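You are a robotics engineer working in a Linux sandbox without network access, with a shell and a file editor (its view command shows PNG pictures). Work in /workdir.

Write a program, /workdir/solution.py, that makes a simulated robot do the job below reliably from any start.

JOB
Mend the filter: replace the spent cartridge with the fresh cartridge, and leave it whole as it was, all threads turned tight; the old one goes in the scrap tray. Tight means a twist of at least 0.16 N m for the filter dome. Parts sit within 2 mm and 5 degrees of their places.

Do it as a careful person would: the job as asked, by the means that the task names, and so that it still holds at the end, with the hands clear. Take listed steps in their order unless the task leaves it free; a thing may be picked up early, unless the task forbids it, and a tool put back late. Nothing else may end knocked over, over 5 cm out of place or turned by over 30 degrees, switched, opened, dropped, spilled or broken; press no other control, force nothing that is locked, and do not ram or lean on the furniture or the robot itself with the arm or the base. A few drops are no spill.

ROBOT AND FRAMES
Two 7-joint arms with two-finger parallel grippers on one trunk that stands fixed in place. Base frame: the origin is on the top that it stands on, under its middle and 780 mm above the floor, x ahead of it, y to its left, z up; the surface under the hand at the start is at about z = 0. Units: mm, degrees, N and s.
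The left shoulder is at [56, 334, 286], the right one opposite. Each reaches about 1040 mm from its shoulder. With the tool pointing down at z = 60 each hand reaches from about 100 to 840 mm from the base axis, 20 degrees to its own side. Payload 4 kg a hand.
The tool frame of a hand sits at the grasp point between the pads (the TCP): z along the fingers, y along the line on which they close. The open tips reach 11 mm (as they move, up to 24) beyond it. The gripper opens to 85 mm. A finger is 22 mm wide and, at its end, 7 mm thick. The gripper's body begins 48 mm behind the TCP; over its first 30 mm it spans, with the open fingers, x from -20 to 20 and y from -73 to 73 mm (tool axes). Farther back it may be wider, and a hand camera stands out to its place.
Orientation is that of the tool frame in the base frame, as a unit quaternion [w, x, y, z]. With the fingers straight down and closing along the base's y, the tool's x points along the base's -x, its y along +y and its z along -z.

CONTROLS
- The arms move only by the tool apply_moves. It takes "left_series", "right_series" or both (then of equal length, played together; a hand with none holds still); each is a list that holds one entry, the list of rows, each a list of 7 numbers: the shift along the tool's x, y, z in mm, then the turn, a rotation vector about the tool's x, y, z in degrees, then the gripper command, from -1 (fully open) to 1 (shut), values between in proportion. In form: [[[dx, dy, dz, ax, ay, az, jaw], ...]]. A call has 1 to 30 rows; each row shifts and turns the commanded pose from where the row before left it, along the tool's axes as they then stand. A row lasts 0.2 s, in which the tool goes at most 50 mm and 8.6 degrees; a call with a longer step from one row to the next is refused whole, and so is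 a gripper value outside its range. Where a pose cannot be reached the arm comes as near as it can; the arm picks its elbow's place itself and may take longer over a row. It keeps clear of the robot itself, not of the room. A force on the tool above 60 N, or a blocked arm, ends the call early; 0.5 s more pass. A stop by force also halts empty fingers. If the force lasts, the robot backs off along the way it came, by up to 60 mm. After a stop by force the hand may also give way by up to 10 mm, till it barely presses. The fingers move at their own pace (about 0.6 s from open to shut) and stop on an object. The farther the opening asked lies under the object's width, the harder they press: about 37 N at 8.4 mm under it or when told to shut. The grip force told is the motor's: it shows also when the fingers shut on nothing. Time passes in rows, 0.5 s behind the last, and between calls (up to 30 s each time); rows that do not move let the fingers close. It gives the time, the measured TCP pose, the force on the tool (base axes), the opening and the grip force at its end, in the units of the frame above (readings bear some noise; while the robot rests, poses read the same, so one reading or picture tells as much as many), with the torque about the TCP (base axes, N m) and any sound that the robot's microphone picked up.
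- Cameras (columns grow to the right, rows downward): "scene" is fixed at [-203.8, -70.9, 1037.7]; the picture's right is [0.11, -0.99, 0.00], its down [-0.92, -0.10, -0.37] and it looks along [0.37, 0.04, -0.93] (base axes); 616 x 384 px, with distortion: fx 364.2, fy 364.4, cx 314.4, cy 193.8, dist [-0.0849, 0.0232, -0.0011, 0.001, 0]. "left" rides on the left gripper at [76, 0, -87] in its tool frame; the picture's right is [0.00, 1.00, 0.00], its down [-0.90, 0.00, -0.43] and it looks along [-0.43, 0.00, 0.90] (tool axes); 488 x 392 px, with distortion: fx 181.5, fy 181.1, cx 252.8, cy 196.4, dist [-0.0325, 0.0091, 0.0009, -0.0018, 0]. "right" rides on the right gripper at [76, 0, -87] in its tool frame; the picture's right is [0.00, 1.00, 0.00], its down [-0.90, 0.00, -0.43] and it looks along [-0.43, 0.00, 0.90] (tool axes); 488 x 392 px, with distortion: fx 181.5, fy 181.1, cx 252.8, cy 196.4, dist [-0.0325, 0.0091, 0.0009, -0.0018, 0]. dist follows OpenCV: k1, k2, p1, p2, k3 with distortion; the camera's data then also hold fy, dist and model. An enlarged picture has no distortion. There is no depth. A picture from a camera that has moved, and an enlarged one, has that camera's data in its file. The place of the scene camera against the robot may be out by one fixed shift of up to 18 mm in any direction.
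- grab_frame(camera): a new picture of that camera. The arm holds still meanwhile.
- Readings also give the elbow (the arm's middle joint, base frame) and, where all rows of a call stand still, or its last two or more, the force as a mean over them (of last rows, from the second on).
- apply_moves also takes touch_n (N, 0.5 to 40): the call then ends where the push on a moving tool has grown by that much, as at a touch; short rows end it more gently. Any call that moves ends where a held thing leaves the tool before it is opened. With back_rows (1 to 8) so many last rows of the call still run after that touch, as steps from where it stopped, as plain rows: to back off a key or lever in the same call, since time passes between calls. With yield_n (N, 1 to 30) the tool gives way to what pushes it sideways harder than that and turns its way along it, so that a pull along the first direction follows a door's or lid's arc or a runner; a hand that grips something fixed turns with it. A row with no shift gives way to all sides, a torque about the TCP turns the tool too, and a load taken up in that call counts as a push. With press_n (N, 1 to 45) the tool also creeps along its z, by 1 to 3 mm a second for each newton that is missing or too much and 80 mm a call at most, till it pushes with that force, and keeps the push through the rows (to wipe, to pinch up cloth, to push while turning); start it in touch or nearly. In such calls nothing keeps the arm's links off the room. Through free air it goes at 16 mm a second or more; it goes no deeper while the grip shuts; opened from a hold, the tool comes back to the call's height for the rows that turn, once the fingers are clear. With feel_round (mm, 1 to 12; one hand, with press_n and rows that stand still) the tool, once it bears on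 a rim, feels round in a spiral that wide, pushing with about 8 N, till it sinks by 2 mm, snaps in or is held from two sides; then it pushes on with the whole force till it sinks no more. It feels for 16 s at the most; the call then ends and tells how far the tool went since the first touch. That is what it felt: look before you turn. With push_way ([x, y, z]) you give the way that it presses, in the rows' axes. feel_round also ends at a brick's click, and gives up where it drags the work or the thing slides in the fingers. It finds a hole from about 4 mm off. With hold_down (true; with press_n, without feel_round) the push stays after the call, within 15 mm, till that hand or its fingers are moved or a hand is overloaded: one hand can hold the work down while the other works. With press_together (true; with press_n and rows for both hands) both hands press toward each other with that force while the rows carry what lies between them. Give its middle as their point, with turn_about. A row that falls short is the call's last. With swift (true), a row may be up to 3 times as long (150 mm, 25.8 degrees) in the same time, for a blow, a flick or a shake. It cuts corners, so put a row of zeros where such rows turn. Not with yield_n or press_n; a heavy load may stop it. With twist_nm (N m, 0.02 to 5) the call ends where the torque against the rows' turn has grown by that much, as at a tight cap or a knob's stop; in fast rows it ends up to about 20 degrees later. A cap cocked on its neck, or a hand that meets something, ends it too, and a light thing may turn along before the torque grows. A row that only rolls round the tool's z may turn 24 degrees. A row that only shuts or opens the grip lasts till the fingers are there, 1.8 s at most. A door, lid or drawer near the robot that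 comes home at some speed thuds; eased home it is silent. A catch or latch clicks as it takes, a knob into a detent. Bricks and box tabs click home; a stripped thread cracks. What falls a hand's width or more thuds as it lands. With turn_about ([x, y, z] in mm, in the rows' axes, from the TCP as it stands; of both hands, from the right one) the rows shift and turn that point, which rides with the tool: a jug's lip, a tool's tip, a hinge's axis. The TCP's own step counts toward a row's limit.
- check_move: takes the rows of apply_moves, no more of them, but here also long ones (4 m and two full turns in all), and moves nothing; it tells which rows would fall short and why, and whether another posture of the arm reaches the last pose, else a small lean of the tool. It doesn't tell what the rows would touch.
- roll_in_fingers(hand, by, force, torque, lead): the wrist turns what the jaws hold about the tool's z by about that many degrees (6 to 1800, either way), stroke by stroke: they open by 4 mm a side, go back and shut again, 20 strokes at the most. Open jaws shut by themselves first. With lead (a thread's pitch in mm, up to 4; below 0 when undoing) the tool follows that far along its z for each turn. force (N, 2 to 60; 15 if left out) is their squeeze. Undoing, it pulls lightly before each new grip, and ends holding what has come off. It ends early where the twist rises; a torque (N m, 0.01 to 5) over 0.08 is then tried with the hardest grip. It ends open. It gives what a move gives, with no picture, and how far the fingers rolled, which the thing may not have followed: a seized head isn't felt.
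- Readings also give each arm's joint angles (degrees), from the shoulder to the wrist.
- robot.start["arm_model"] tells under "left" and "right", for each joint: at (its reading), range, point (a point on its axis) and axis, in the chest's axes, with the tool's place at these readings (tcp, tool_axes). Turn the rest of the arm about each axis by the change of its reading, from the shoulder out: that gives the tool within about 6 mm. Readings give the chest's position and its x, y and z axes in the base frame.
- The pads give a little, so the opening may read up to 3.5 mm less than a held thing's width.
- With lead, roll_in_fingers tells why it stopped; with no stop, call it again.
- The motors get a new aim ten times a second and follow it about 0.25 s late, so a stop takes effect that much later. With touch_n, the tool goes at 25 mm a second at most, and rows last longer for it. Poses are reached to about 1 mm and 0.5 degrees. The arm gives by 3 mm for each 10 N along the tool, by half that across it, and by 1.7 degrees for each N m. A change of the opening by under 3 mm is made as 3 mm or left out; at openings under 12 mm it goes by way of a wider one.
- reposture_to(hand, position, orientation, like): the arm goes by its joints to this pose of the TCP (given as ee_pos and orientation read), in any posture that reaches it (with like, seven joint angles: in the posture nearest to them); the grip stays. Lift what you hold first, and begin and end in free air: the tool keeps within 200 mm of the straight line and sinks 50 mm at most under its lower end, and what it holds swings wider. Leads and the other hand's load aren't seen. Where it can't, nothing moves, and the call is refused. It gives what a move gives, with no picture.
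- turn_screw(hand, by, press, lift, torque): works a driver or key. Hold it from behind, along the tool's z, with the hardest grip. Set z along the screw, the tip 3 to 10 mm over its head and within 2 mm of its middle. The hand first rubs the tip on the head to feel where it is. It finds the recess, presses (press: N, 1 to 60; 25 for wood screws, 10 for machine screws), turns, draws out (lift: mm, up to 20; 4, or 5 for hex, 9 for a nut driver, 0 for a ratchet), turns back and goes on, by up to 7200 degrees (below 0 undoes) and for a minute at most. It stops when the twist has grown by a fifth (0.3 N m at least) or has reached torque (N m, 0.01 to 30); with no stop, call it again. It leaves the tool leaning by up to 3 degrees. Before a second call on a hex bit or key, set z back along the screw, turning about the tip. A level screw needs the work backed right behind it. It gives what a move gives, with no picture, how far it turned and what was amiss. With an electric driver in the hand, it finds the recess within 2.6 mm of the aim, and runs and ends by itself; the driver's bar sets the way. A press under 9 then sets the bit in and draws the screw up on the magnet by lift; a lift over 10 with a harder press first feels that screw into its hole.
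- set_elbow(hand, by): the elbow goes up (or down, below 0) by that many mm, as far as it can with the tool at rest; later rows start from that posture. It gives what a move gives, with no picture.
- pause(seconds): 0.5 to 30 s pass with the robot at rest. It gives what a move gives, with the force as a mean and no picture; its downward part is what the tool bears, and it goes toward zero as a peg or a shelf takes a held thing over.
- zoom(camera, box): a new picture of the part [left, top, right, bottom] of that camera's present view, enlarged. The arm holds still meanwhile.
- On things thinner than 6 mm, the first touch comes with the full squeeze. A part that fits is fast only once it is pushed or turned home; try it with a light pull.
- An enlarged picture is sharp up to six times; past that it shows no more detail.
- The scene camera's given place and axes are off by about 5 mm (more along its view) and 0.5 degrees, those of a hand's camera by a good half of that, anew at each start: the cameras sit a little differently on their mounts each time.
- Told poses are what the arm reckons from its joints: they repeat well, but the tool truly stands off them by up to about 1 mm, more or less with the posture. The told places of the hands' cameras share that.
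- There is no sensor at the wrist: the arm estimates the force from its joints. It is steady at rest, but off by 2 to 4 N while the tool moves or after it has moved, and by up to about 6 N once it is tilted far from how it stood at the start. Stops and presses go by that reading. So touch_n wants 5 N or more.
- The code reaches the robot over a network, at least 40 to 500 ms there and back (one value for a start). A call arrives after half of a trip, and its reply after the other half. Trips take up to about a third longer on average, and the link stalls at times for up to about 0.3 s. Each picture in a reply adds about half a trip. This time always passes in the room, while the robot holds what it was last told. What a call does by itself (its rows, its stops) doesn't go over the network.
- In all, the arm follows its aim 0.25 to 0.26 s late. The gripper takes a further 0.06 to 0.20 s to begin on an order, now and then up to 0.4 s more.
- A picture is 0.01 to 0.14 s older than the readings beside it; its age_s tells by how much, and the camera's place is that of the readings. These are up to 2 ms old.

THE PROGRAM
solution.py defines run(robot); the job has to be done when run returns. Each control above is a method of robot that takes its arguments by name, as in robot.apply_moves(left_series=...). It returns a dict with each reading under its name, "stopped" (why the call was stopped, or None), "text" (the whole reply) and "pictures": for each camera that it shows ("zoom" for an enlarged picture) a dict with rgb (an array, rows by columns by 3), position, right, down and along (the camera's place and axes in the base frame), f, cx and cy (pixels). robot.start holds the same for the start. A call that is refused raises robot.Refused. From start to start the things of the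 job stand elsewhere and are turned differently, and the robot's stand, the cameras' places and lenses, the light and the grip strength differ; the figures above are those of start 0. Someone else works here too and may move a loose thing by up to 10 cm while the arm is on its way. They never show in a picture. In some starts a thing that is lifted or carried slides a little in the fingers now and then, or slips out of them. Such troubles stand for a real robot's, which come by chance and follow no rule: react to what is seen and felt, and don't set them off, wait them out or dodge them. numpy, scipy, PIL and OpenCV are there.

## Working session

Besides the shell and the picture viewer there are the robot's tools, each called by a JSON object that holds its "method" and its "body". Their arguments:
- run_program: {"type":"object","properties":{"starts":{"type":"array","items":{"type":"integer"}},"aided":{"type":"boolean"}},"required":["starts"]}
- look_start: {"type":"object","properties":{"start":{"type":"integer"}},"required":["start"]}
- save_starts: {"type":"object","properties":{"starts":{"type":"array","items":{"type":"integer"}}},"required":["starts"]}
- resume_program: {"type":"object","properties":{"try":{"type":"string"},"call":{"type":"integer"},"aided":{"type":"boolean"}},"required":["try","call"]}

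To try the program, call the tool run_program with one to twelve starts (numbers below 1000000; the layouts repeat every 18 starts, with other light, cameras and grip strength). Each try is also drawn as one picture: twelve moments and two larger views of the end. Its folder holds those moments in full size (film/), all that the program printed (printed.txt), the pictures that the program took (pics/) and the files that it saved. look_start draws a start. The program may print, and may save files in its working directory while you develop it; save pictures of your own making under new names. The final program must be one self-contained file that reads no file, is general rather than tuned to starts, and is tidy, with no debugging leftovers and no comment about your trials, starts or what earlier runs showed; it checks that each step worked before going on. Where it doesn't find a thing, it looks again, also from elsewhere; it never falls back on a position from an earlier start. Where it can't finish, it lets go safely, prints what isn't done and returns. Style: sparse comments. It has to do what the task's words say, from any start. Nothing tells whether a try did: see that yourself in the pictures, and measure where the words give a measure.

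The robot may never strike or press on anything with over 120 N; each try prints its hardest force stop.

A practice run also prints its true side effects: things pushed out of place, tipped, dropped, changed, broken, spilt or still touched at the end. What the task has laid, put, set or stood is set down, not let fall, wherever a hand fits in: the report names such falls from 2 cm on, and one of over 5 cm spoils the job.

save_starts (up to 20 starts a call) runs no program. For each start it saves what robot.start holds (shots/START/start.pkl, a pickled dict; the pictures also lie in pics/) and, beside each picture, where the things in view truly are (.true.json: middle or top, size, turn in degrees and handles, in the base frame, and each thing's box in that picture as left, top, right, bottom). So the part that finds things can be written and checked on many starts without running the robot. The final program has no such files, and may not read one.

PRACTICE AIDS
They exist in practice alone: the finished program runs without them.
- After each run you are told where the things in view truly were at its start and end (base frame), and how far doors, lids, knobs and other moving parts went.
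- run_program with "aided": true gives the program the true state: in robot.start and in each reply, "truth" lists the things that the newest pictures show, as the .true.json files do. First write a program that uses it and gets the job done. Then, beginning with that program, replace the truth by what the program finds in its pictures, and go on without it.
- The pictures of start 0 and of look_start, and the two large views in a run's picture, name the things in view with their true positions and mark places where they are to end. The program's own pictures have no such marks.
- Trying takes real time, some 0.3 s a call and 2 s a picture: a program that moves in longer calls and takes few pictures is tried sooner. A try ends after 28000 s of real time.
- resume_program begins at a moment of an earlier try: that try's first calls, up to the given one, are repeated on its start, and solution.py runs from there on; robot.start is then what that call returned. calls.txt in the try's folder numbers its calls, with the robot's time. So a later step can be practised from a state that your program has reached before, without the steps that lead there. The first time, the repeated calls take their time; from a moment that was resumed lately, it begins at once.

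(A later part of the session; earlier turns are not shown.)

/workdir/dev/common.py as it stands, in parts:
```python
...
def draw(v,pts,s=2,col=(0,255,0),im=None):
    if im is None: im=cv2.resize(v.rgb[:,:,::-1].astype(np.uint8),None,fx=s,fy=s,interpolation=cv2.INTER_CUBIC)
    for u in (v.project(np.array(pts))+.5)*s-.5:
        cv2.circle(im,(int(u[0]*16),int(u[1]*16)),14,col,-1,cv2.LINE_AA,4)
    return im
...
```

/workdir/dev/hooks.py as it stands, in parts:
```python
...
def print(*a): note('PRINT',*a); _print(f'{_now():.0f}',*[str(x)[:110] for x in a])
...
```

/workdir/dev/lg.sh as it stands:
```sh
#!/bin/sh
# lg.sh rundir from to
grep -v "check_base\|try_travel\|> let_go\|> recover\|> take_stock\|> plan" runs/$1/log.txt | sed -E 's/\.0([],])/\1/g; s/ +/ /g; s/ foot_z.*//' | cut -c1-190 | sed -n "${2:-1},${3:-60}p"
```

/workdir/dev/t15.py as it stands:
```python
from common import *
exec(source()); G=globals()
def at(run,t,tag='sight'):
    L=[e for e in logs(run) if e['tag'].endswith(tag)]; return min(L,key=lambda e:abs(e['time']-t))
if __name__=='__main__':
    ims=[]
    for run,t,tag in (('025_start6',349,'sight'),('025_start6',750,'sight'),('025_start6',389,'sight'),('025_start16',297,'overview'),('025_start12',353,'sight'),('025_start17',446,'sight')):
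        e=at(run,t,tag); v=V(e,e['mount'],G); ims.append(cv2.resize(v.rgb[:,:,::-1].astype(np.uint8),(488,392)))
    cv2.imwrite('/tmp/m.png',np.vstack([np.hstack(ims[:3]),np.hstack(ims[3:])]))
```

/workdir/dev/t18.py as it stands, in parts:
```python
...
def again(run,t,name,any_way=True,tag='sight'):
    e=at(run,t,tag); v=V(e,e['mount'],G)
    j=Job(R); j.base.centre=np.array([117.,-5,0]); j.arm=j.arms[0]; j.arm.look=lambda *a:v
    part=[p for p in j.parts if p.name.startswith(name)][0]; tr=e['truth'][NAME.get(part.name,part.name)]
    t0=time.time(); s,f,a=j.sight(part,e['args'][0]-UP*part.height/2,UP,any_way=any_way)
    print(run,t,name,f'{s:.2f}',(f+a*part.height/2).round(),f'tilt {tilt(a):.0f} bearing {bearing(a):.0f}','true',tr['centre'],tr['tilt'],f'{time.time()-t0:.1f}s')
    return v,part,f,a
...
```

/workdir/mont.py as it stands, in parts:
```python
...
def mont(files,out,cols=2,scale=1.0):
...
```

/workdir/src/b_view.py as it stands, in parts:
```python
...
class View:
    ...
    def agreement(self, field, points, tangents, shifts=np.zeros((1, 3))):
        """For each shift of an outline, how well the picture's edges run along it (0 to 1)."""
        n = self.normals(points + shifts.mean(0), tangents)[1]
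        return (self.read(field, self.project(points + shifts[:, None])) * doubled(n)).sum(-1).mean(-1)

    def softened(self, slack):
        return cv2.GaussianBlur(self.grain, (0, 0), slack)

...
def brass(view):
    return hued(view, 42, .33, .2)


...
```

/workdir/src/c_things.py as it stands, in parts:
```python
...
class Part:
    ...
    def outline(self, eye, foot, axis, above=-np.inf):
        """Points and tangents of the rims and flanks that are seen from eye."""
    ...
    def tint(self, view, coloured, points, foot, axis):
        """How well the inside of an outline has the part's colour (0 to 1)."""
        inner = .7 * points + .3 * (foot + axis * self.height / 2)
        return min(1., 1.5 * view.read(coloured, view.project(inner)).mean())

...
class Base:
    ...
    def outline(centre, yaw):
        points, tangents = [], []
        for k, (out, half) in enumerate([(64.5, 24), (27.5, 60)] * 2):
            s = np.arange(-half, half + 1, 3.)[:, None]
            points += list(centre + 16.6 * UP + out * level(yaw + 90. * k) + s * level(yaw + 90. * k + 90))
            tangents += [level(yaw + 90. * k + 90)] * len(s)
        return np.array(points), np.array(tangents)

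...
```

{"method": "run_program", "body": {"starts": [0,1,3,4,7,12,14,17], "aided": true}}

```text
start 0: the program ran to its end; ended at 833 s after 711 calls; force stops 0; side effects: none; picture: runs/027_start0/film.png
truly, at the start (base frame, mm): fresh cartridge middle [44.0, -76.0, 31.0], turned -62.0 degrees; filter dome middle [117.0, -5.0, 79.0], turned -90.0 degrees; filter scrap top [87.0, 200.0, 4.0], turned -90.0 degrees; measuring jug middle [560.0, 220.0, 73.0], turned 78.0 degrees; filter leaflet middle [357.0, -245.0, 115.0], turned -90.0 degrees; funnel middle [555.0, 10.0, 63.0], turned -65.0 degrees; rinsing bowl middle [320.0, 220.0, 40.0], turned -90.0 degrees; kitchen scale middle [335.0, 15.0, 9.0], turned -86.0 degrees; cleaner plug middle [648.0, -350.0, 150.0], turned -90.0 degrees; kitchen scale tare button middle [253.0, -46.0, 19.0], slid to -0.0 (shut 0.0, open 2.0); cleaner cord middle [616.0, -377.0, 36.0]; cleaner lid middle [498.0, -500.0, 124.0], turned to -0.0 degrees (shut 0.0, open 95.0)
truly, at the end (base frame, mm): filter dome middle [118.0, -4.0, 79.0], turned 54.0 degrees; spent cartridge middle [84.0, 185.0, 35.0], turned -32.0 degrees; filter scrap top [87.0, 200.0, 4.0], turned -90.0 degrees; cleaner lid middle [498.0, -500.0, 124.0], turned to -0.0 degrees (shut 0.0, open 95.0); filter base middle [118.0, 7.0, 19.0], turned -92.0 degrees; kitchen scale tare button middle [253.0, -46.0, 19.0], slid to -0.0 (shut 0.0, open 2.0); cleaner plug middle [648.0, -350.0, 150.0], turned -90.0 degrees; bottle cap middle [470.0, -700.0, 143.0], turned -90.0 degrees; cartridge stand middle [97.0, -175.0, 9.0], turned -90.0 degrees; ultrasonic cleaner middle [490.0, -500.0, 61.0], turned -90.0 degrees; kitchen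 scale middle [335.0, 15.0, 9.0], turned -86.0 degrees; scrap tray middle [87.0, 200.0, 14.0], turned -90.0 degrees; wide tarry glass bowl middle [300.0, -490.0, 27.0], turned -90.0 degrees; monitor plug middle [648.0, -720.0, 150.0], turned -90.0 degrees; bottle of cleaning alcohol middle [470.0, -700.0, 74.0], turned -90.0 degrees; rinsing bowl middle [320.0, 220.0, 40.0], turned -90.0 degrees
truly, parts that move: kitchen scale tare button slides from 0 (shut) to 2 (open) mm: -0 at the start, -0 to -0 on the way, -0 at the end; cleaner lid turns from 0 (shut) to 95 (open) degrees: -0 at the start, -0 to -0 on the way, -0 at the end; glass cleaner bottle trigger turns from 0 (shut) to 20 (open) degrees: -0 at the start, -0 to -0 on the way, -0 at the end
415 Setback: the fresh cartridge slipped out of the fingers (on purpose)
488 Setback: the fingers missed the brass screen
833 Done: the fresh cartridge is in, the dome is tight, and the spent cartridge is in the tray.

start 1: the program ran to its end; ended at 962 s after 684 calls; force stops 0; side effects: none; picture: runs/027_start1/film.png
truly, at the start (base frame, mm): fresh cartridge middle [192.0, -173.0, 31.0], turned 30.0 degrees; filter dome middle [117.0, -5.0, 79.0], turned -90.0 degrees; filter scrap top [87.0, 200.0, 4.0], turned -90.0 degrees; measuring jug middle [560.0, 220.0, 73.0], turned 78.0 degrees; filter leaflet middle [357.0, -245.0, 115.0], turned -90.0 degrees; rinsing bowl middle [320.0, 220.0, 40.0], turned -90.0 degrees; cleaner plug middle [648.0, -350.0, 150.0], turned -90.0 degrees; funnel middle [555.0, 10.0, 63.0], turned -65.0 degrees; kitchen scale tare button middle [253.0, -46.0, 19.0], slid to -0.0 (shut 0.0, open 2.0); kitchen scale middle [335.0, 15.0, 9.0],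 turned -86.0 degrees; cleaner lid middle [498.0, -500.0, 124.0], turned to -0.0 degrees (shut 0.0, open 95.0); cleaner cord middle [616.0, -377.0, 36.0]; tarry glass downstem middle [238.0, -404.0, 8.0], turned -97.0 degrees; ultrasonic cleaner middle [490.0, -500.0, 61.0], turned -90.0 degrees
truly, at the end (base frame, mm): filter dome middle [117.0, -5.0, 79.0], turned 89.0 degrees; spent cartridge middle [93.0, 180.0, 35.0], turned -65.0 degrees; filter scrap top [87.0, 200.0, 4.0], turned -90.0 degrees; cleaner lid middle [498.0, -500.0, 124.0], turned to -0.0 degrees (shut 0.0, open 95.0); filter base middle [118.0, 6.0, 19.0], turned -93.0 degrees; kitchen scale tare button middle [253.0, -46.0, 19.0], slid to -0.0 (shut 0.0, open 2.0); cleaner plug middle [648.0, -350.0, 150.0], turned -90.0 degrees; bottle cap middle [470.0, -700.0, 143.0], turned -90.0 degrees; cartridge stand middle [97.0, -175.0, 9.0], turned -90.0 degrees; ultrasonic cleaner middle [490.0, -500.0, 61.0], turned -90.0 degrees; kitchen scale middle [335.0, 15.0, 9.0], turned -86.0 degrees; scrap tray middle [87.0, 200.0, 14.0], turned -90.0 degrees; wide tarry glass bowl middle [300.0, -490.0, 27.0], turned -90.0 degrees; monitor plug middle [648.0, -720.0, 150.0], turned -90.0 degrees; bottle of cleaning alcohol middle [470.0, -700.0, 74.0], turned -90.0 degrees; cleaner cord middle [616.0, -377.0, 36.0]
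truly, parts that move: kitchen scale tare button slides from 0 (shut) to 2 (open) mm: -0 at the start, -0 to -0 on the way, -0 at the end; cleaner lid turns from 0 (shut) to 95 (open) degrees: -0 at the start, -0 to -0 on the way, -0 at the end; top desk drawer unit drawer slides from 0 (shut) to 405 (open) mm: 0 at the start, 0 to 0 on the way, 0 at the end
334 Setback: the brass screen slipped out of the fingers (on purpose)
962 Done: the fresh cartridge is in, the dome is tight, and the spent cartridge is in the tray.

start 3: the program ran to its end; ended at 932 s after 805 calls; force stops 0; side effects: none; picture: runs/027_start3/film.png
truly, at the start (base frame, mm): fresh cartridge middle [30.0, -85.0, 31.0], turned 151.0 degrees; filter dome middle [117.0, -5.0, 79.0], turned -90.0 degrees; filter scrap top [87.0, 200.0, 4.0], turned -90.0 degrees; filter leaflet middle [357.0, -245.0, 115.0], turned -90.0 degrees; rinsing bowl middle [320.0, 220.0, 40.0], turned -90.0 degrees; measuring jug middle [560.0, 220.0, 73.0], turned 78.0 degrees; cleaner plug middle [648.0, -350.0, 150.0], turned -90.0 degrees; funnel middle [555.0, 10.0, 63.0], turned -65.0 degrees; kitchen scale middle [335.0, 15.0, 9.0], turned -86.0 degrees; kitchen scale tare button middle [253.0, -46.0, 19.0], slid to -0.0 (shut 0.0, open 2.0); cleaner cord middle [616.0, -377.0, 36.0]; cleaner lid middle [498.0, -500.0, 124.0], turned to -0.0 degrees (shut 0.0, open 95.0); scrap tray middle [87.0, 200.0, 14.0], turned -90.0 degrees
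truly, at the end (base frame, mm): filter dome middle [118.0, -4.0, 79.0], turned 56.0 degrees; spent cartridge middle [85.0, 182.0, 35.0], turned -67.0 degrees; filter scrap top [87.0, 200.0, 4.0], turned -90.0 degrees; cleaner lid middle [498.0, -500.0, 124.0], turned to -0.0 degrees (shut 0.0, open 95.0); filter base middle [118.0, 7.0, 19.0], turned -91.0 degrees; kitchen scale tare button middle [253.0, -46.0, 19.0], slid to -0.0 (shut 0.0, open 2.0); cleaner plug middle [648.0, -350.0, 150.0], turned -90.0 degrees; bottle cap middle [470.0, -700.0, 143.0], turned -90.0 degrees; cartridge stand middle [97.0, -175.0, 9.0], turned -90.0 degrees; ultrasonic cleaner middle [490.0, -500.0, 61.0], turned -90.0 degrees; kitchen scale middle [335.0, 15.0, 9.0], turned -86.0 degrees; scrap tray middle [87.0, 200.0, 14.0], turned -90.0 degrees; wide tarry glass bowl middle [300.0, -490.0, 27.0], turned -90.0 degrees; monitor plug middle [648.0, -720.0, 150.0], turned -90.0 degrees; bottle of cleaning alcohol middle [470.0, -700.0, 74.0], turned -90.0 degrees; cleaner cord middle [616.0, -377.0, 36.0]
truly, parts that move: kitchen scale tare button slides from 0 (shut) to 2 (open) mm: -0 at the start, -0 to -0 on the way, -0 at the end; cleaner lid turns from 0 (shut) to 95 (open) degrees: -0 at the start, -0 to -0 on the way, -0 at the end; cleaner power button slides from 0 (shut) to 2 (open) mm: -0 at the start, -0 to -0 on the way, -0 at the end
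336 Setback: the spent cartridge slipped out of the fingers (on purpose)
932 Done: the fresh cartridge is in, the dome is tight, and the spent cartridge is in the tray.

start 4: the program ran to its end; ended at 923 s after 829 calls; force stops 0; side effects: none; picture: runs/027_start4/film.png
truly, at the start (base frame, mm): fresh cartridge middle [167.0, -206.0, 31.0], turned 134.0 degrees; filter dome middle [117.0, -5.0, 79.0], turned -90.0 degrees; filter scrap top [87.0, 200.0, 4.0], turned -90.0 degrees; cleaner plug middle [648.0, -350.0, 150.0], turned -90.0 degrees; filter leaflet middle [357.0, -245.0, 115.0], turned -90.0 degrees; measuring jug middle [560.0, 220.0, 73.0], turned 78.0 degrees; rinsing bowl middle [320.0, 220.0, 40.0], turned -90.0 degrees; cleaner cord middle [616.0, -377.0, 36.0]; cleaner lid middle [498.0, -500.0, 124.0], turned to -0.0 degrees (shut 0.0, open 95.0); ultrasonic cleaner middle [490.0, -500.0, 61.0], turned -90.0 degrees; funnel middle [555.0, 10.0, 63.0], turned -65.0 degrees; kitchen scale middle [335.0, 15.0, 9.0], turned -86.0 degrees; cleaner power button middle [402.0, -525.0, 59.0], slid to -0.0 (shut 0.0, open 2.0); kitchen scale tare button middle [253.0, -46.0, 19.0], slid to -0.0 (shut 0.0, open 2.0); tarry glass downstem middle [238.0, -404.0, 8.0], turned -97.0 degrees; wide tarry glass bowl middle [300.0, -490.0, 27.0], turned -90.0 degrees
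truly, at the end (base frame, mm): filter dome middle [118.0, -7.0, 79.0], turned 62.0 degrees; spent cartridge middle [88.0, 182.0, 35.0], turned -64.0 degrees; filter scrap top [87.0, 200.0, 4.0], turned -90.0 degrees; cleaner lid middle [498.0, -500.0, 124.0], turned to -0.0 degrees (shut 0.0, open 95.0); filter base middle [118.0, 4.0, 19.0], turned -91.0 degrees; kitchen scale tare button middle [253.0, -46.0, 19.0], slid to -0.0 (shut 0.0, open 2.0); cleaner plug middle [648.0, -350.0, 150.0], turned -90.0 degrees; bottle cap middle [470.0, -700.0, 143.0], turned -90.0 degrees; cartridge stand middle [97.0, -175.0, 9.0], turned -90.0 degrees; ultrasonic cleaner middle [490.0, -500.0, 61.0], turned -90.0 degrees; kitchen scale middle [335.0, 15.0, 9.0], turned -86.0 degrees; scrap tray middle [87.0, 200.0, 14.0], turned -90.0 degrees; wide tarry glass bowl middle [300.0, -490.0, 27.0], turned -90.0 degrees; monitor plug middle [648.0, -720.0, 150.0], turned -90.0 degrees; bottle of cleaning alcohol middle [470.0, -700.0, 74.0], turned -90.0 degrees; cleaner cord middle [616.0, -377.0, 36.0]
truly, parts that move: cleaner lid turns from 0 (shut) to 95 (open) degrees: -0 at the start, -0 to -0 on the way, -0 at the end; cleaner power button slides from 0 (shut) to 2 (open) mm: -0 at the start, -0 to -0 on the way, -0 at the end; kitchen scale tare button slides from 0 (shut) to 2 (open) mm: -0 at the start, -0 to -0 on the way, -0 at the end; glass cleaner bottle trigger turns from 0 (shut) to 20 (open) degrees: -0 at the start, -0 to -0 on the way, -0 at the end
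254 Setback: the dome slipped out of the fingers (on purpose)
923 Done: the fresh cartridge is in, the dome is tight, and the spent cartridge is in the tray.

start 7: the program ran to its end; ended at 779 s after 672 calls; force stops 0; side effects: none; picture: runs/027_start7/film.png
truly, at the start (base frame, mm): fresh cartridge middle [168.0, -108.0, 31.0], turned 67.0 degrees; filter dome middle [117.0, -5.0, 79.0], turned -90.0 degrees; filter scrap top [87.0, 200.0, 4.0], turned -90.0 degrees; measuring jug middle [560.0, 220.0, 73.0], turned 78.0 degrees; rinsing bowl middle [320.0, 220.0, 40.0], turned -90.0 degrees; filter leaflet middle [357.0, -245.0, 115.0], turned -90.0 degrees; funnel middle [555.0, 10.0, 63.0], turned -65.0 degrees; kitchen scale middle [335.0, 15.0, 9.0], turned -86.0 degrees; cleaner plug middle [648.0, -350.0, 150.0], turned -90.0 degrees; kitchen scale tare button middle [253.0, -46.0, 19.0], slid to -0.0 (shut 0.0, open 2.0); cleaner lid middle [498.0, -500.0, 124.0], turned to -0.0 degrees (shut 0.0, open 95.0); cleaner cord middle [616.0, -377.0, 36.0]; scrap tray middle [87.0, 200.0, 14.0], turned -90.0 degrees; filter base middle [117.0, 6.0, 19.0], turned -90.0 degrees
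truly, at the end (base frame, mm): fresh cartridge middle [118.0, -5.0, 53.0], turned 112.0 degrees; brass screen middle [177.0, -97.0, 12.0], turned 149.0 degrees; filter dome middle [177.0, 85.0, 59.0], turned 104.0 degrees; spent cartridge middle [93.0, 185.0, 35.0], turned -76.0 degrees; filter scrap top [87.0, 200.0, 4.0], turned -90.0 degrees; cartridge stand middle [97.0, -175.0, 9.0], turned -90.0 degrees; filter leaflet middle [357.0, -245.0, 115.0], turned -90.0 degrees; kitchen scale tare button middle [253.0, -46.0, 19.0], slid to -0.0 (shut 0.0, open 2.0); cleaner lid middle [498.0, -500.0, 124.0], turned to -0.0 degrees (shut 0.0, open 95.0); filter base middle [117.0, 6.0, 19.0], turned -90.0 degrees; tarry glass downstem middle [238.0, -404.0, 8.0], turned -97.0 degrees; kitchen scale middle [335.0, 15.0, 9.0], turned -86.0 degrees; cleaner plug middle [648.0, -350.0, 150.0], turned -90.0 degrees; bottle cap middle [470.0, -700.0, 143.0], turned -90.0 degrees; ultrasonic cleaner middle [490.0, -500.0, 61.0], turned -90.0 degrees; wide tarry glass bowl middle [300.0, -490.0, 27.0], turned -90.0 degrees
truly, parts that move: kitchen scale tare button slides from 0 (shut) to 2 (open) mm: -0 at the start, -0 to -0 on the way, -0 at the end; cleaner lid turns from 0 (shut) to 95 (open) degrees: -0 at the start, -0 to -0 on the way, -0 at the end
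436 Setback: the brass screen slipped out of the fingers (on purpose)
653 Setback: the brass screen is not where it was seen
704 Setback: the brass screen is not where it was seen
764 Setback: the brass screen is not where it was seen
767 Setback: the left hand has no free way
770 Setback: the left hand has no free way
772 Setback: the left hand has no free way
774 Setback: the left hand has no free way
777 Setback: the left hand has no free way
779 Not done: the brass screen is not on the fresh cartridge; the dome is not screwed back on

start 12: the program ran to its end; ended at 1192 s after 869 calls; force stops 0; side effects: none; picture: runs/027_start12/film.png
truly, at the start (base frame, mm): fresh cartridge middle [177.0, -117.0, 31.0], turned 130.0 degrees; filter dome middle [117.0, -5.0, 79.0], turned -90.0 degrees; filter scrap top [87.0, 200.0, 4.0], turned -90.0 degrees; measuring jug middle [560.0, 220.0, 73.0], turned 78.0 degrees; filter leaflet middle [357.0, -245.0, 115.0], turned -90.0 degrees; funnel middle [555.0, 10.0, 63.0], turned -65.0 degrees; rinsing bowl middle [320.0, 220.0, 40.0], turned -90.0 degrees; kitchen scale middle [335.0, 15.0, 9.0], turned -86.0 degrees; cleaner plug middle [648.0, -350.0, 150.0], turned -90.0 degrees; kitchen scale tare button middle [253.0, -46.0, 19.0], slid to -0.0 (shut 0.0, open 2.0); cleaner cord middle [616.0, -377.0, 36.0]; cleaner lid middle [498.0, -500.0, 124.0], turned to -0.0 degrees (shut 0.0, open 95.0); filter base middle [117.0, 6.0, 19.0], turned -90.0 degrees; cartridge stand middle [97.0, -175.0, 9.0], turned -90.0 degrees; tarry glass downstem middle [238.0, -404.0, 8.0], turned -97.0 degrees; ultrasonic cleaner middle [490.0, -500.0, 61.0], turned -90.0 degrees
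truly, at the end (base frame, mm): filter dome middle [118.0, -6.0, 79.0], turned 49.0 degrees; spent cartridge middle [82.0, 182.0, 35.0], turned -64.0 degrees; filter scrap top [87.0, 200.0, 4.0], turned -90.0 degrees; cleaner lid middle [498.0, -500.0, 124.0], turned to -0.0 degrees (shut 0.0, open 95.0); filter base middle [118.0, 5.0, 19.0], turned -93.0 degrees; kitchen scale tare button middle [253.0, -46.0, 19.0], slid to -0.0 (shut 0.0, open 2.0); cleaner plug middle [648.0, -350.0, 150.0], turned -90.0 degrees; bottle cap middle [470.0, -700.0, 143.0], turned -90.0 degrees; cleaner power button middle [402.0, -525.0, 59.0], slid to -0.0 (shut 0.0, open 2.0); cartridge stand middle [97.0, -175.0, 9.0], turned -90.0 degrees; ultrasonic cleaner middle [490.0, -500.0, 61.0], turned -90.0 degrees; kitchen scale middle [335.0, 15.0, 9.0], turned -86.0 degrees; scrap tray middle [87.0, 200.0, 14.0], turned -90.0 degrees; wide tarry glass bowl middle [300.0, -490.0, 27.0], turned -90.0 degrees; monitor plug middle [648.0, -720.0, 150.0], turned -90.0 degrees; bottle of cleaning alcohol middle [470.0, -700.0, 74.0], turned -90.0 degrees
truly, parts that move: kitchen scale tare button slides from 0 (shut) to 2 (open) mm: -0 at the start, -0 to -0 on the way, -0 at the end; cleaner lid turns from 0 (shut) to 95 (open) degrees: -0 at the start, -0 to -0 on the way, -0 at the end; cleaner power button slides from 0 (shut) to 2 (open) mm: -0 at the start, -0 to -0 on the way, -0 at the end
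334 Setback: the brass screen slipped out of the fingers (on purpose)
452 Setback: the fingers missed the fresh cartridge
578 Setback: the brass screen is not where it was seen
722 Setback: the brass screen is not standing where it was put
1192 Done: the fresh cartridge is in, the dome is tight, and the spent cartridge is in the tray.

start 14: the program ran to its end; ended at 1270 s after 791 calls; force stops 0; side effects: none; picture: runs/027_start14/film.png
truly, at the start (base frame, mm): fresh cartridge middle [197.0, -129.0, 31.0], turned -110.0 degrees; filter dome middle [117.0, -5.0, 79.0], turned -90.0 degrees; filter scrap top [87.0, 200.0, 4.0], turned -90.0 degrees; measuring jug middle [560.0, 220.0, 73.0], turned 78.0 degrees; filter leaflet middle [357.0, -245.0, 115.0], turned -90.0 degrees; rinsing bowl middle [320.0, 220.0, 40.0], turned -90.0 degrees; cleaner plug middle [648.0, -350.0, 150.0], turned -90.0 degrees; funnel middle [555.0, 10.0, 63.0], turned -65.0 degrees; kitchen scale middle [335.0, 15.0, 9.0], turned -86.0 degrees; kitchen scale tare button middle [253.0, -46.0, 19.0], slid to -0.0 (shut 0.0, open 2.0); cleaner lid middle [498.0, -500.0, 124.0], turned to -0.0 degrees (shut 0.0, open 95.0); cleaner cord middle [616.0, -377.0, 36.0]
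truly, at the end (base frame, mm): filter dome middle [117.0, -5.0, 79.0], turned 66.0 degrees; spent cartridge middle [97.0, 185.0, 35.0], turned -64.0 degrees; filter scrap top [87.0, 200.0, 4.0], turned -90.0 degrees; cleaner lid middle [498.0, -500.0, 124.0], turned to -0.0 degrees (shut 0.0, open 95.0); filter base middle [118.0, 6.0, 19.0], turned -91.0 degrees; kitchen scale tare button middle [253.0, -46.0, 19.0], slid to -0.0 (shut 0.0, open 2.0); cleaner plug middle [648.0, -350.0, 150.0], turned -90.0 degrees; bottle cap middle [470.0, -700.0, 143.0], turned -90.0 degrees; cleaner power button middle [402.0, -525.0, 59.0], slid to -0.0 (shut 0.0, open 2.0); cartridge stand middle [97.0, -175.0, 9.0], turned -90.0 degrees; ultrasonic cleaner middle [490.0, -500.0, 61.0], turned -90.0 degrees; kitchen scale middle [335.0, 15.0, 9.0], turned -86.0 degrees; scrap tray middle [87.0, 200.0, 14.0], turned -90.0 degrees; wide tarry glass bowl middle [300.0, -490.0, 27.0], turned -90.0 degrees; monitor plug middle [648.0, -720.0, 150.0], turned -90.0 degrees; bottle of cleaning alcohol middle [470.0, -700.0, 74.0], turned -90.0 degrees
truly, parts that move: kitchen scale tare button slides from 0 (shut) to 2 (open) mm: -0 at the start, -0 to -0 on the way, -0 at the end; cleaner lid turns from 0 (shut) to 95 (open) degrees: -0 at the start, -0 to -0 on the way, -0 at the end; glass cleaner bottle trigger turns from 0 (shut) to 20 (open) degrees: -0 at the start, -0 to -0 on the way, -0 at the end; cleaner power button slides from 0 (shut) to 2 (open) mm: -0 at the start, -0 to -0 on the way, -0 at the end
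549 Setback: the brass screen is not where it was seen
658 Setback: the brass screen slipped out of the fingers (on purpose)
1269 Done: the fresh cartridge is in, the dome is tight, and the spent cartridge is in the tray.

start 17: the program ran to its end; ended at 1202 s after 977 calls; force stops 0; side effects: none; picture: runs/027_start17/film.png
truly, at the start (base frame, mm): fresh cartridge middle [187.0, -33.0, 31.0], turned -179.0 degrees; filter dome middle [117.0, -5.0, 79.0], turned -90.0 degrees; filter scrap top [87.0, 200.0, 4.0], turned -90.0 degrees; measuring jug middle [560.0, 220.0, 73.0], turned 78.0 degrees; filter leaflet middle [357.0, -245.0, 115.0], turned -90.0 degrees; kitchen scale middle [335.0, 15.0, 9.0], turned -86.0 degrees; kitchen scale tare button middle [253.0, -46.0, 19.0], slid to -0.0 (shut 0.0, open 2.0); rinsing bowl middle [320.0, 220.0, 40.0], turned -90.0 degrees; funnel middle [555.0, 10.0, 63.0], turned -65.0 degrees; filter base middle [117.0, 6.0, 19.0], turned -90.0 degrees; cleaner plug middle [648.0, -350.0, 150.0], turned -90.0 degrees; cartridge stand middle [97.0, -175.0, 9.0], turned -90.0 degrees
truly, at the end (base frame, mm): fresh cartridge middle [118.0, -6.0, 53.0], turned 25.0 degrees; brass screen middle [118.0, -6.0, 89.0], turned -90.0 degrees; filter dome middle [118.0, -6.0, 79.0], turned 91.0 degrees; spent cartridge middle [82.0, 179.0, 35.0], turned -63.0 degrees; filter scrap top [87.0, 200.0, 4.0], turned -90.0 degrees; filter base middle [118.0, 5.0, 19.0], turned -92.0 degrees; kitchen scale tare button middle [253.0, -46.0, 19.0], slid to -0.0 (shut 0.0, open 2.0); cartridge stand middle [97.0, -175.0, 9.0], turned -90.0 degrees; kitchen scale middle [335.0, 15.0, 9.0], turned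 -86.0 degrees; scrap tray middle [87.0, 200.0, 14.0], turned -90.0 degrees; rinsing bowl middle [320.0, 220.0, 40.0], turned -90.0 degrees; filter leaflet middle [357.0, -245.0, 115.0], turned -90.0 degrees; measuring jug middle [560.0, 220.0, 73.0], turned 78.0 degrees
truly, parts that move: kitchen scale tare button slides from 0 (shut) to 2 (open) mm: -0 at the start, -0 to -0 on the way, -0 at the end
428 Setback: the fresh cartridge slipped out of the fingers (on purpose)
1202 Done: the fresh cartridge is in, the dome is tight, and the spent cartridge is in the tray.
```

```bash
cd /workdir && dev/lg.sh 027_start7 1 400 | grep -A90 DROPPED | grep -v "sight.* = (-0.[2-9]" | cut -c1-175| head -48; echo; dev/lg.sh 027_start0 1 400 | grep -B4 -A10 "missed" | cut -c1-170
```

```text
 436 DROPPED brass [56.9, 85, 100]
 436 PRINT Setback: the brass screen slipped out of the fingers (on purpose)
 446 - sight fresh [117.1, -4.2, 22] [0, 0, 1] = (0.09, [117.4, -4.3, 22], [0, 0, 1]) TRUE mid [118, -5, 53] tilt 0
 446 > search brass
 453 - sight brass [5.7, 99.8, -0] [0, 0, 1] = (0.07, [-7, 106.2, 19.6], [0.68, -0.41, -0.6]) TRUE mid [1, 100, 13] tilt 127
 456 - sight brass [12.7, 97.1, 19.6] [-0.77, -0.21, -0.6] = (0.05, [-6, 106.8, 19.6], [0.63, -0.48, -0.6]) TRUE mid [1, 100, 13] tilt 127
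 464 - sight brass [4.9, 100.4, 3] [0.35, -0.35, 0.87] = (0.01, [-6.9, 106.9, 19.6], [0.65, -0.47, -0.6]) TRUE mid [1, 100, 13] tilt 127
 474 - sight brass [6.1, 98.1, 0] [0, 0, 1] = (0.10, [-7.4, 106.1, 19.6], [0.68, -0.42, -0.6]) TRUE mid [1, 100, 13] tilt 127
 479 - sight brass [11.1, 94.8, 19.6] [-0.4, 0.69, -0.6] = (0.11, [-7.3, 106.3, 19.6], [0.68, -0.42, -0.6]) TRUE mid [1, 100, 13] tilt 127
 479 > take brass seat
 479 < plan = (clear, [-4.9, 104.8, 28, 0, -15, -31.5], load(slant 142 foot [-4.9 0. 7.4])) 
 488 - sight brass [-7.3, 106.3, 19.6] [0.68, -0.42, -0.6] False = (0.00, [-8.2, 106, 19.6], [0.66, -0.45, -0.6]) TRUE mid [1, 100, 13] tilt 127
 498 - feel [-5.8, 104.4, 28, 0, -15, -34] 10 5 = False [-6.3, 104.4, 28.3, -0.1, -15.1, -33.9] F [-0.1, -1.2, -1.1]
 507 < take = clear 
 507 > put clear
 526 - look_in_hand = None load(slant 142 foot [-4.6 -0. 7.8]) foot [175, -107.1, 63.2] TRUE mid [166, -105, 56] tilt 127
 526 > lower [167.1, -104.2, 0] 164.20 clear
 534 - feel [173.9, -106.1, 50.3, 0, -15, 164.2] 8 5 = False [174.7, -106, 50.7, -0.2, -15.2, 164.4] F [-0.7, -0.5, -2.3]
 540 - feel [173.9, -106.1, 18.3, 0, -15, 164.2] 6 2.50 = True [174, -105.7, 27.7, 0.2, -14.9, 164.2] F [-0.9, -0.4, -0.7]
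 542 - look_in_hand = None load(slant 142 foot [-4.4 0. 8. ]) foot [176, -106.4, 18.8] TRUE mid [168, -105, 12] tilt 128
 546 - sight brass [175.9, -106.4, 18.8] [-0.77, 0.21, -0.6] = (0.05, [176.8, -106.1, 19.6], [-0.77, 0.23, -0.6]) TRUE mid [168, -104, 12] tilt 127
 546 > take brass seat
 564 - swing (450, -470, 380) (-20, 14, 0, 74, 0, 92) = None j [-20, 13, -1, 77, 0, 89, 19] [450.1, -470.3, 379.8, -0.2, 0.1, 0.1]
 570 - swing (150, 0, 380) (70, 5, 0, 88, 0, 87) = None j [66, 4, -8, 88, 0, 87, -75] [150.4, -0.1, 379.6, 0.1, -0, 0.1]
 570 > calibrate
 591 mount left [-1.5, 0.2, 5.1, 0.2, 0.2, 0.1] 0.93 [118.3, -5.4, 0] -90.1
 591 < plan = (clear, [167.3, -103.3, 28, 0, 15, -196.6], load(slant 112 foot [-7.4 -0. 10.7])) 
 605 - sight brass [176.8, -106.1, 19.6] [-0.77, 0.23, -0.6] False = (0.00, [177.7, -106.9, 19.6], [-0.76, 0.25, -0.6]) TRUE mid [168, -104, 12] tilt 127
 610 - feel [168.3, -103.7, 28, 0, 15, -198.3] 10 5 = False [169, -104.2, 28.3, 0.2, 15.1, -198.4] F [-0.5, -0.2, -0.2]
 619 < take = clear 
 619 > put clear
 627 - look_in_hand = None load(slant 115 foot [-8.9 -0.3 12.6]) foot [177.4, -84, 62.2] TRUE mid [178, -95, 57] tilt 127
 627 > lower [178.3, -95.4, 0] -84.10 clear
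 636 - feel [177.7, -97.3, 52, 0, 12.3, -84.1] 8 5 = False [177.4, -97.3, 51.6, -0.2, 12.5, -83.8] F [-0.1, -2.1, 0.4]
 641 - feel [177.7, -97.3, 20, 0, 12.3, -84.1] 6 2.50 = True [177.2, -97.4, 28.1, -0.2, 12.5, -83.8] F [-0.1, -1, 1.4]
 642 - look_in_hand = None load(slant 115 foot [-9.1 -0.3 12.5]) foot [176.3, -86, 17.8] TRUE mid [177, -97, 13] tilt 126
 646 - sight brass [176.3, -86, 17.8] [0.13, -0.79, -0.6] = (0.04, [176.1, -88.4, 19.6], [0.08, -0.8, -0.6]) TRUE mid [177, -97, 12] tilt 127
 646 > take brass seat
 646 < plan = (aside, [177.4, -102.5, 28.3, 0, 30, -84.6], load(slant 97 foot [-7.9 0. 14.6])) 
 653 - sight brass [176.1, -88.4, 19.6] [0.08, -0.8, -0.6] False = (-0.02, [176.4, -89.9, 19.6], [0.14, -0.79, -0.6]) TRUE mid [177, -97, 12] tilt 127
 653 PRINT Setback: the brass screen is not where it was seen
 654 OUT OF REACH ['left hand out of reach, approached as far as the arm can: row 10 (row 10: the arm would meet the other arm; short by 10.0 mm and 0.0 degrees)']
 656 check_move: left hand would fall short: row 1 (row 1: the arm would meet the other arm; short by 24.0 mm and 0.0 degrees; another posture of the arm reaches the last pose
 656 check_move: left hand would fall short: row 1, 2, 3 (row 1: the arm would meet the other arm; short by 24.0 mm and 0.0 degrees; another posture of the arm reaches the las
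 656 check_move: left hand would fall short: row 1 (row 1: the arm would meet the other arm; short by 24.0 mm and 0.0 degrees; another posture of the arm reaches the last pose
 664 - sight fresh [118.2, -5.6, 22] [0, 0, 1] = (0.15, [118.8, -5.8, 22], [0, 0, 1]) TRUE mid [118, -5, 53] tilt 0
 664 > search brass
 671 - sight brass [177.9, -94.7, 0] [0, 0, 1] = (0.16, [175.5, -88.5, 19.6], [0.14, -0.79, -0.6]) TRUE mid [177, -97, 12] tilt 127

 474 > take brass seat
 474 < plan = (seat, [186.9, -34.4, 34, 0, 0, -0.4], load(slant 0 foot [ 0. 0. 34.])) 
 478 - sight brass [186.9, -34.4, 0] [0, 0, 1] False = (0.26, [186.7, -34.7, 0], [0, 0, 1]) TRUE mid [187, -34, 12] tilt 0
 483 - feel [186.7, -34.7, 34, 0, 0, -0.4] 10 5 = False [186.2, -34.6, 34, 0.2, -0.1, -0.3] F [1.2, 1.8, 1.4]
 488 PRINT Setback: the fingers missed the brass screen
 497 - sight brass [117.3, -3.9, 77] [0, 0, 1] = (-0.60, [117.3, -3.9, 77], [0, 0, 1]) TRUE mid [210, -92, 12] tilt 0
 498 - sight fresh [117.3, -3.9, 22] [0, 0, 1] = (0.26, [117.2, -4, 22], [0, 0, 1]) TRUE mid [117, -5, 53] tilt 0
 498 > search brass
 503 - sight brass [211.2, -87.7, 18] [0, 0, 1] = (0.21, [210.1, -91.7, 0], [0, 0, 1]) TRUE mid [210, -92, 12] tilt 0
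 503 > take brass seat
 503 < plan = (seat, [210.1, -91.7, 34, 0, 0, -110.1], load(slant 0 foot [ 0. 0. 34.])) 
 511 - sight brass [210.1, -91.7, 0] [0, 0, 1] False = (0.18, [209.9, -91.5, 0], [0, 0, 1]) TRUE mid [210, -92, 12] tilt 0
 517 - feel [209.9, -91.5, 34, 0, 0, -110.1] 10 5 = False [209.5, -91.4, 34.1, 0.1, -0.1, -110.2] F [0.1, 1.9, 0.3]
 526 < take = seat 
 526 > put seat
```

```bash
cd /workdir && tail -32 runs/027_start7/log.txt | cut -c1-200 | sed -E 's/\.0([],])/\1/g; s/ +/ /g' | head -16; cd dev; cat > t25.py <<'EOF'
from t18 import *
ims=[]
for run,t in (('027_start7',453),('027_start7',488),('027_start7',546),('027_start7',605),('027_start7',653),('027_start7',764)):
    v,part,f,a=again(run,t,'brass'); pts,tg=part.outline(v.eye,f,a)
    print('  edge',v.agreement(v.softened(.7),pts,tg).round(2),'tint',part.tint(v,brass(v),pts,f,a))
    ims.append(draw(v,pts,1))
mont([cv2.resize(i,(488,392)) for i in ims],'/tmp/m.png',3)
EOF
python t25.py
```

```text
 772 PRINT Setback: the left hand has no free way
 772 > recover
 772 > let_go
 774 OUT OF REACH ['left hand out of reach, approached as far as the arm can: row 1 (row 1: joint 6 at its end (1 is at the shoulder); short by 9.0 mm and 0.0 degrees)']
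 774 > take_stock
 774 check_move: left hand would fall short: row 1, 2, 3 (row 1: the arm would meet the other arm; short by 8.0 mm and 0.0 degrees; another posture of the arm reaches the last pose)
 774 check_move: left hand would fall short: row 1, 2 (row 1: the arm would meet the other arm; short by 8.0 mm and 0.0 degrees; another posture of the arm reaches the last pose)
 774 check_move: left hand would fall short: row 2, 3 (row 2: the arm would meet the other arm; short by 201.0 mm and 33.0 degrees; another posture of the arm reaches the last pose)
 774 check_move: left hand would fall short: row 2 (row 2: the arm would meet the other arm; short by 101.0 mm and 33.0 degrees; another posture of the arm reaches the last pose)
 774 check_move: left hand would fall short: row 1, 2, 3 (row 1: joint 6 at its end (1 is at the shoulder); short by 28.0 mm and 0.0 degrees; another posture of the arm reaches the last pose)
 774 check_move: left hand would fall short: row 1, 2, 3, 4 (row 1: joint 6 at its end (1 is at the shoulder); short by 28.0 mm and 0.0 degrees; another posture of the arm reaches the last pose
 774 check_move: left hand would fall short: row 1, 2, 3 (row 1: joint 6 at its end (1 is at the shoulder); short by 20.0 mm and 0.0 degrees; another posture of the arm reaches the last pose)
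 774 check_move: left hand would fall short: row 1, 2, 3, 4 (row 1: joint 6 at its end (1 is at the shoulder); short by 20.0 mm and 0.0 degrees; another posture of the arm reaches the last pose
 774 - try_travel [118.4, -5.3, 195, 0, 0, -69.6] = False j [81, 64, 14, 28, -7, 117, 10]
 774 PRINT Setback: the left hand has no free way
 774 > recover
027_start7 453 brass 0.07 [  1. 101.  12.] tilt 127 bearing -31 true [1.0, 100.0, 13.0] 127 0.7s
  edge [0.55] tint 1.0
027_start7 488 brass 0.03 [  0. 100.  12.] tilt 127 bearing -38 true [1.0, 100.0, 13.0] 127 0.6s
  edge [0.51] tint 1.0
027_start7 546 brass 0.04 [ 168. -103.   12.] tilt 127 bearing 163 true [168.0, -104.0, 12.0] 127 0.6s
  edge [0.52] tint 1.0
027_start7 605 brass 0.01 [ 169. -104.   12.] tilt 127 bearing 161 true [168.0, -104.0, 12.0] 127 0.6s
  edge [0.49] tint 0.9974967
027_start7 653 brass -0.03 [178. -99.  12.] tilt 127 bearing -80 true [177.0, -97.0, 12.0] 127 0.6s
  edge [0.45] tint 1.0
027_start7 764 brass 0.01 [178. -98.  12.] tilt 127 bearing -76 true [177.0, -97.0, 12.0] 127 0.7s
  edge [0.48] tint 1.0
```

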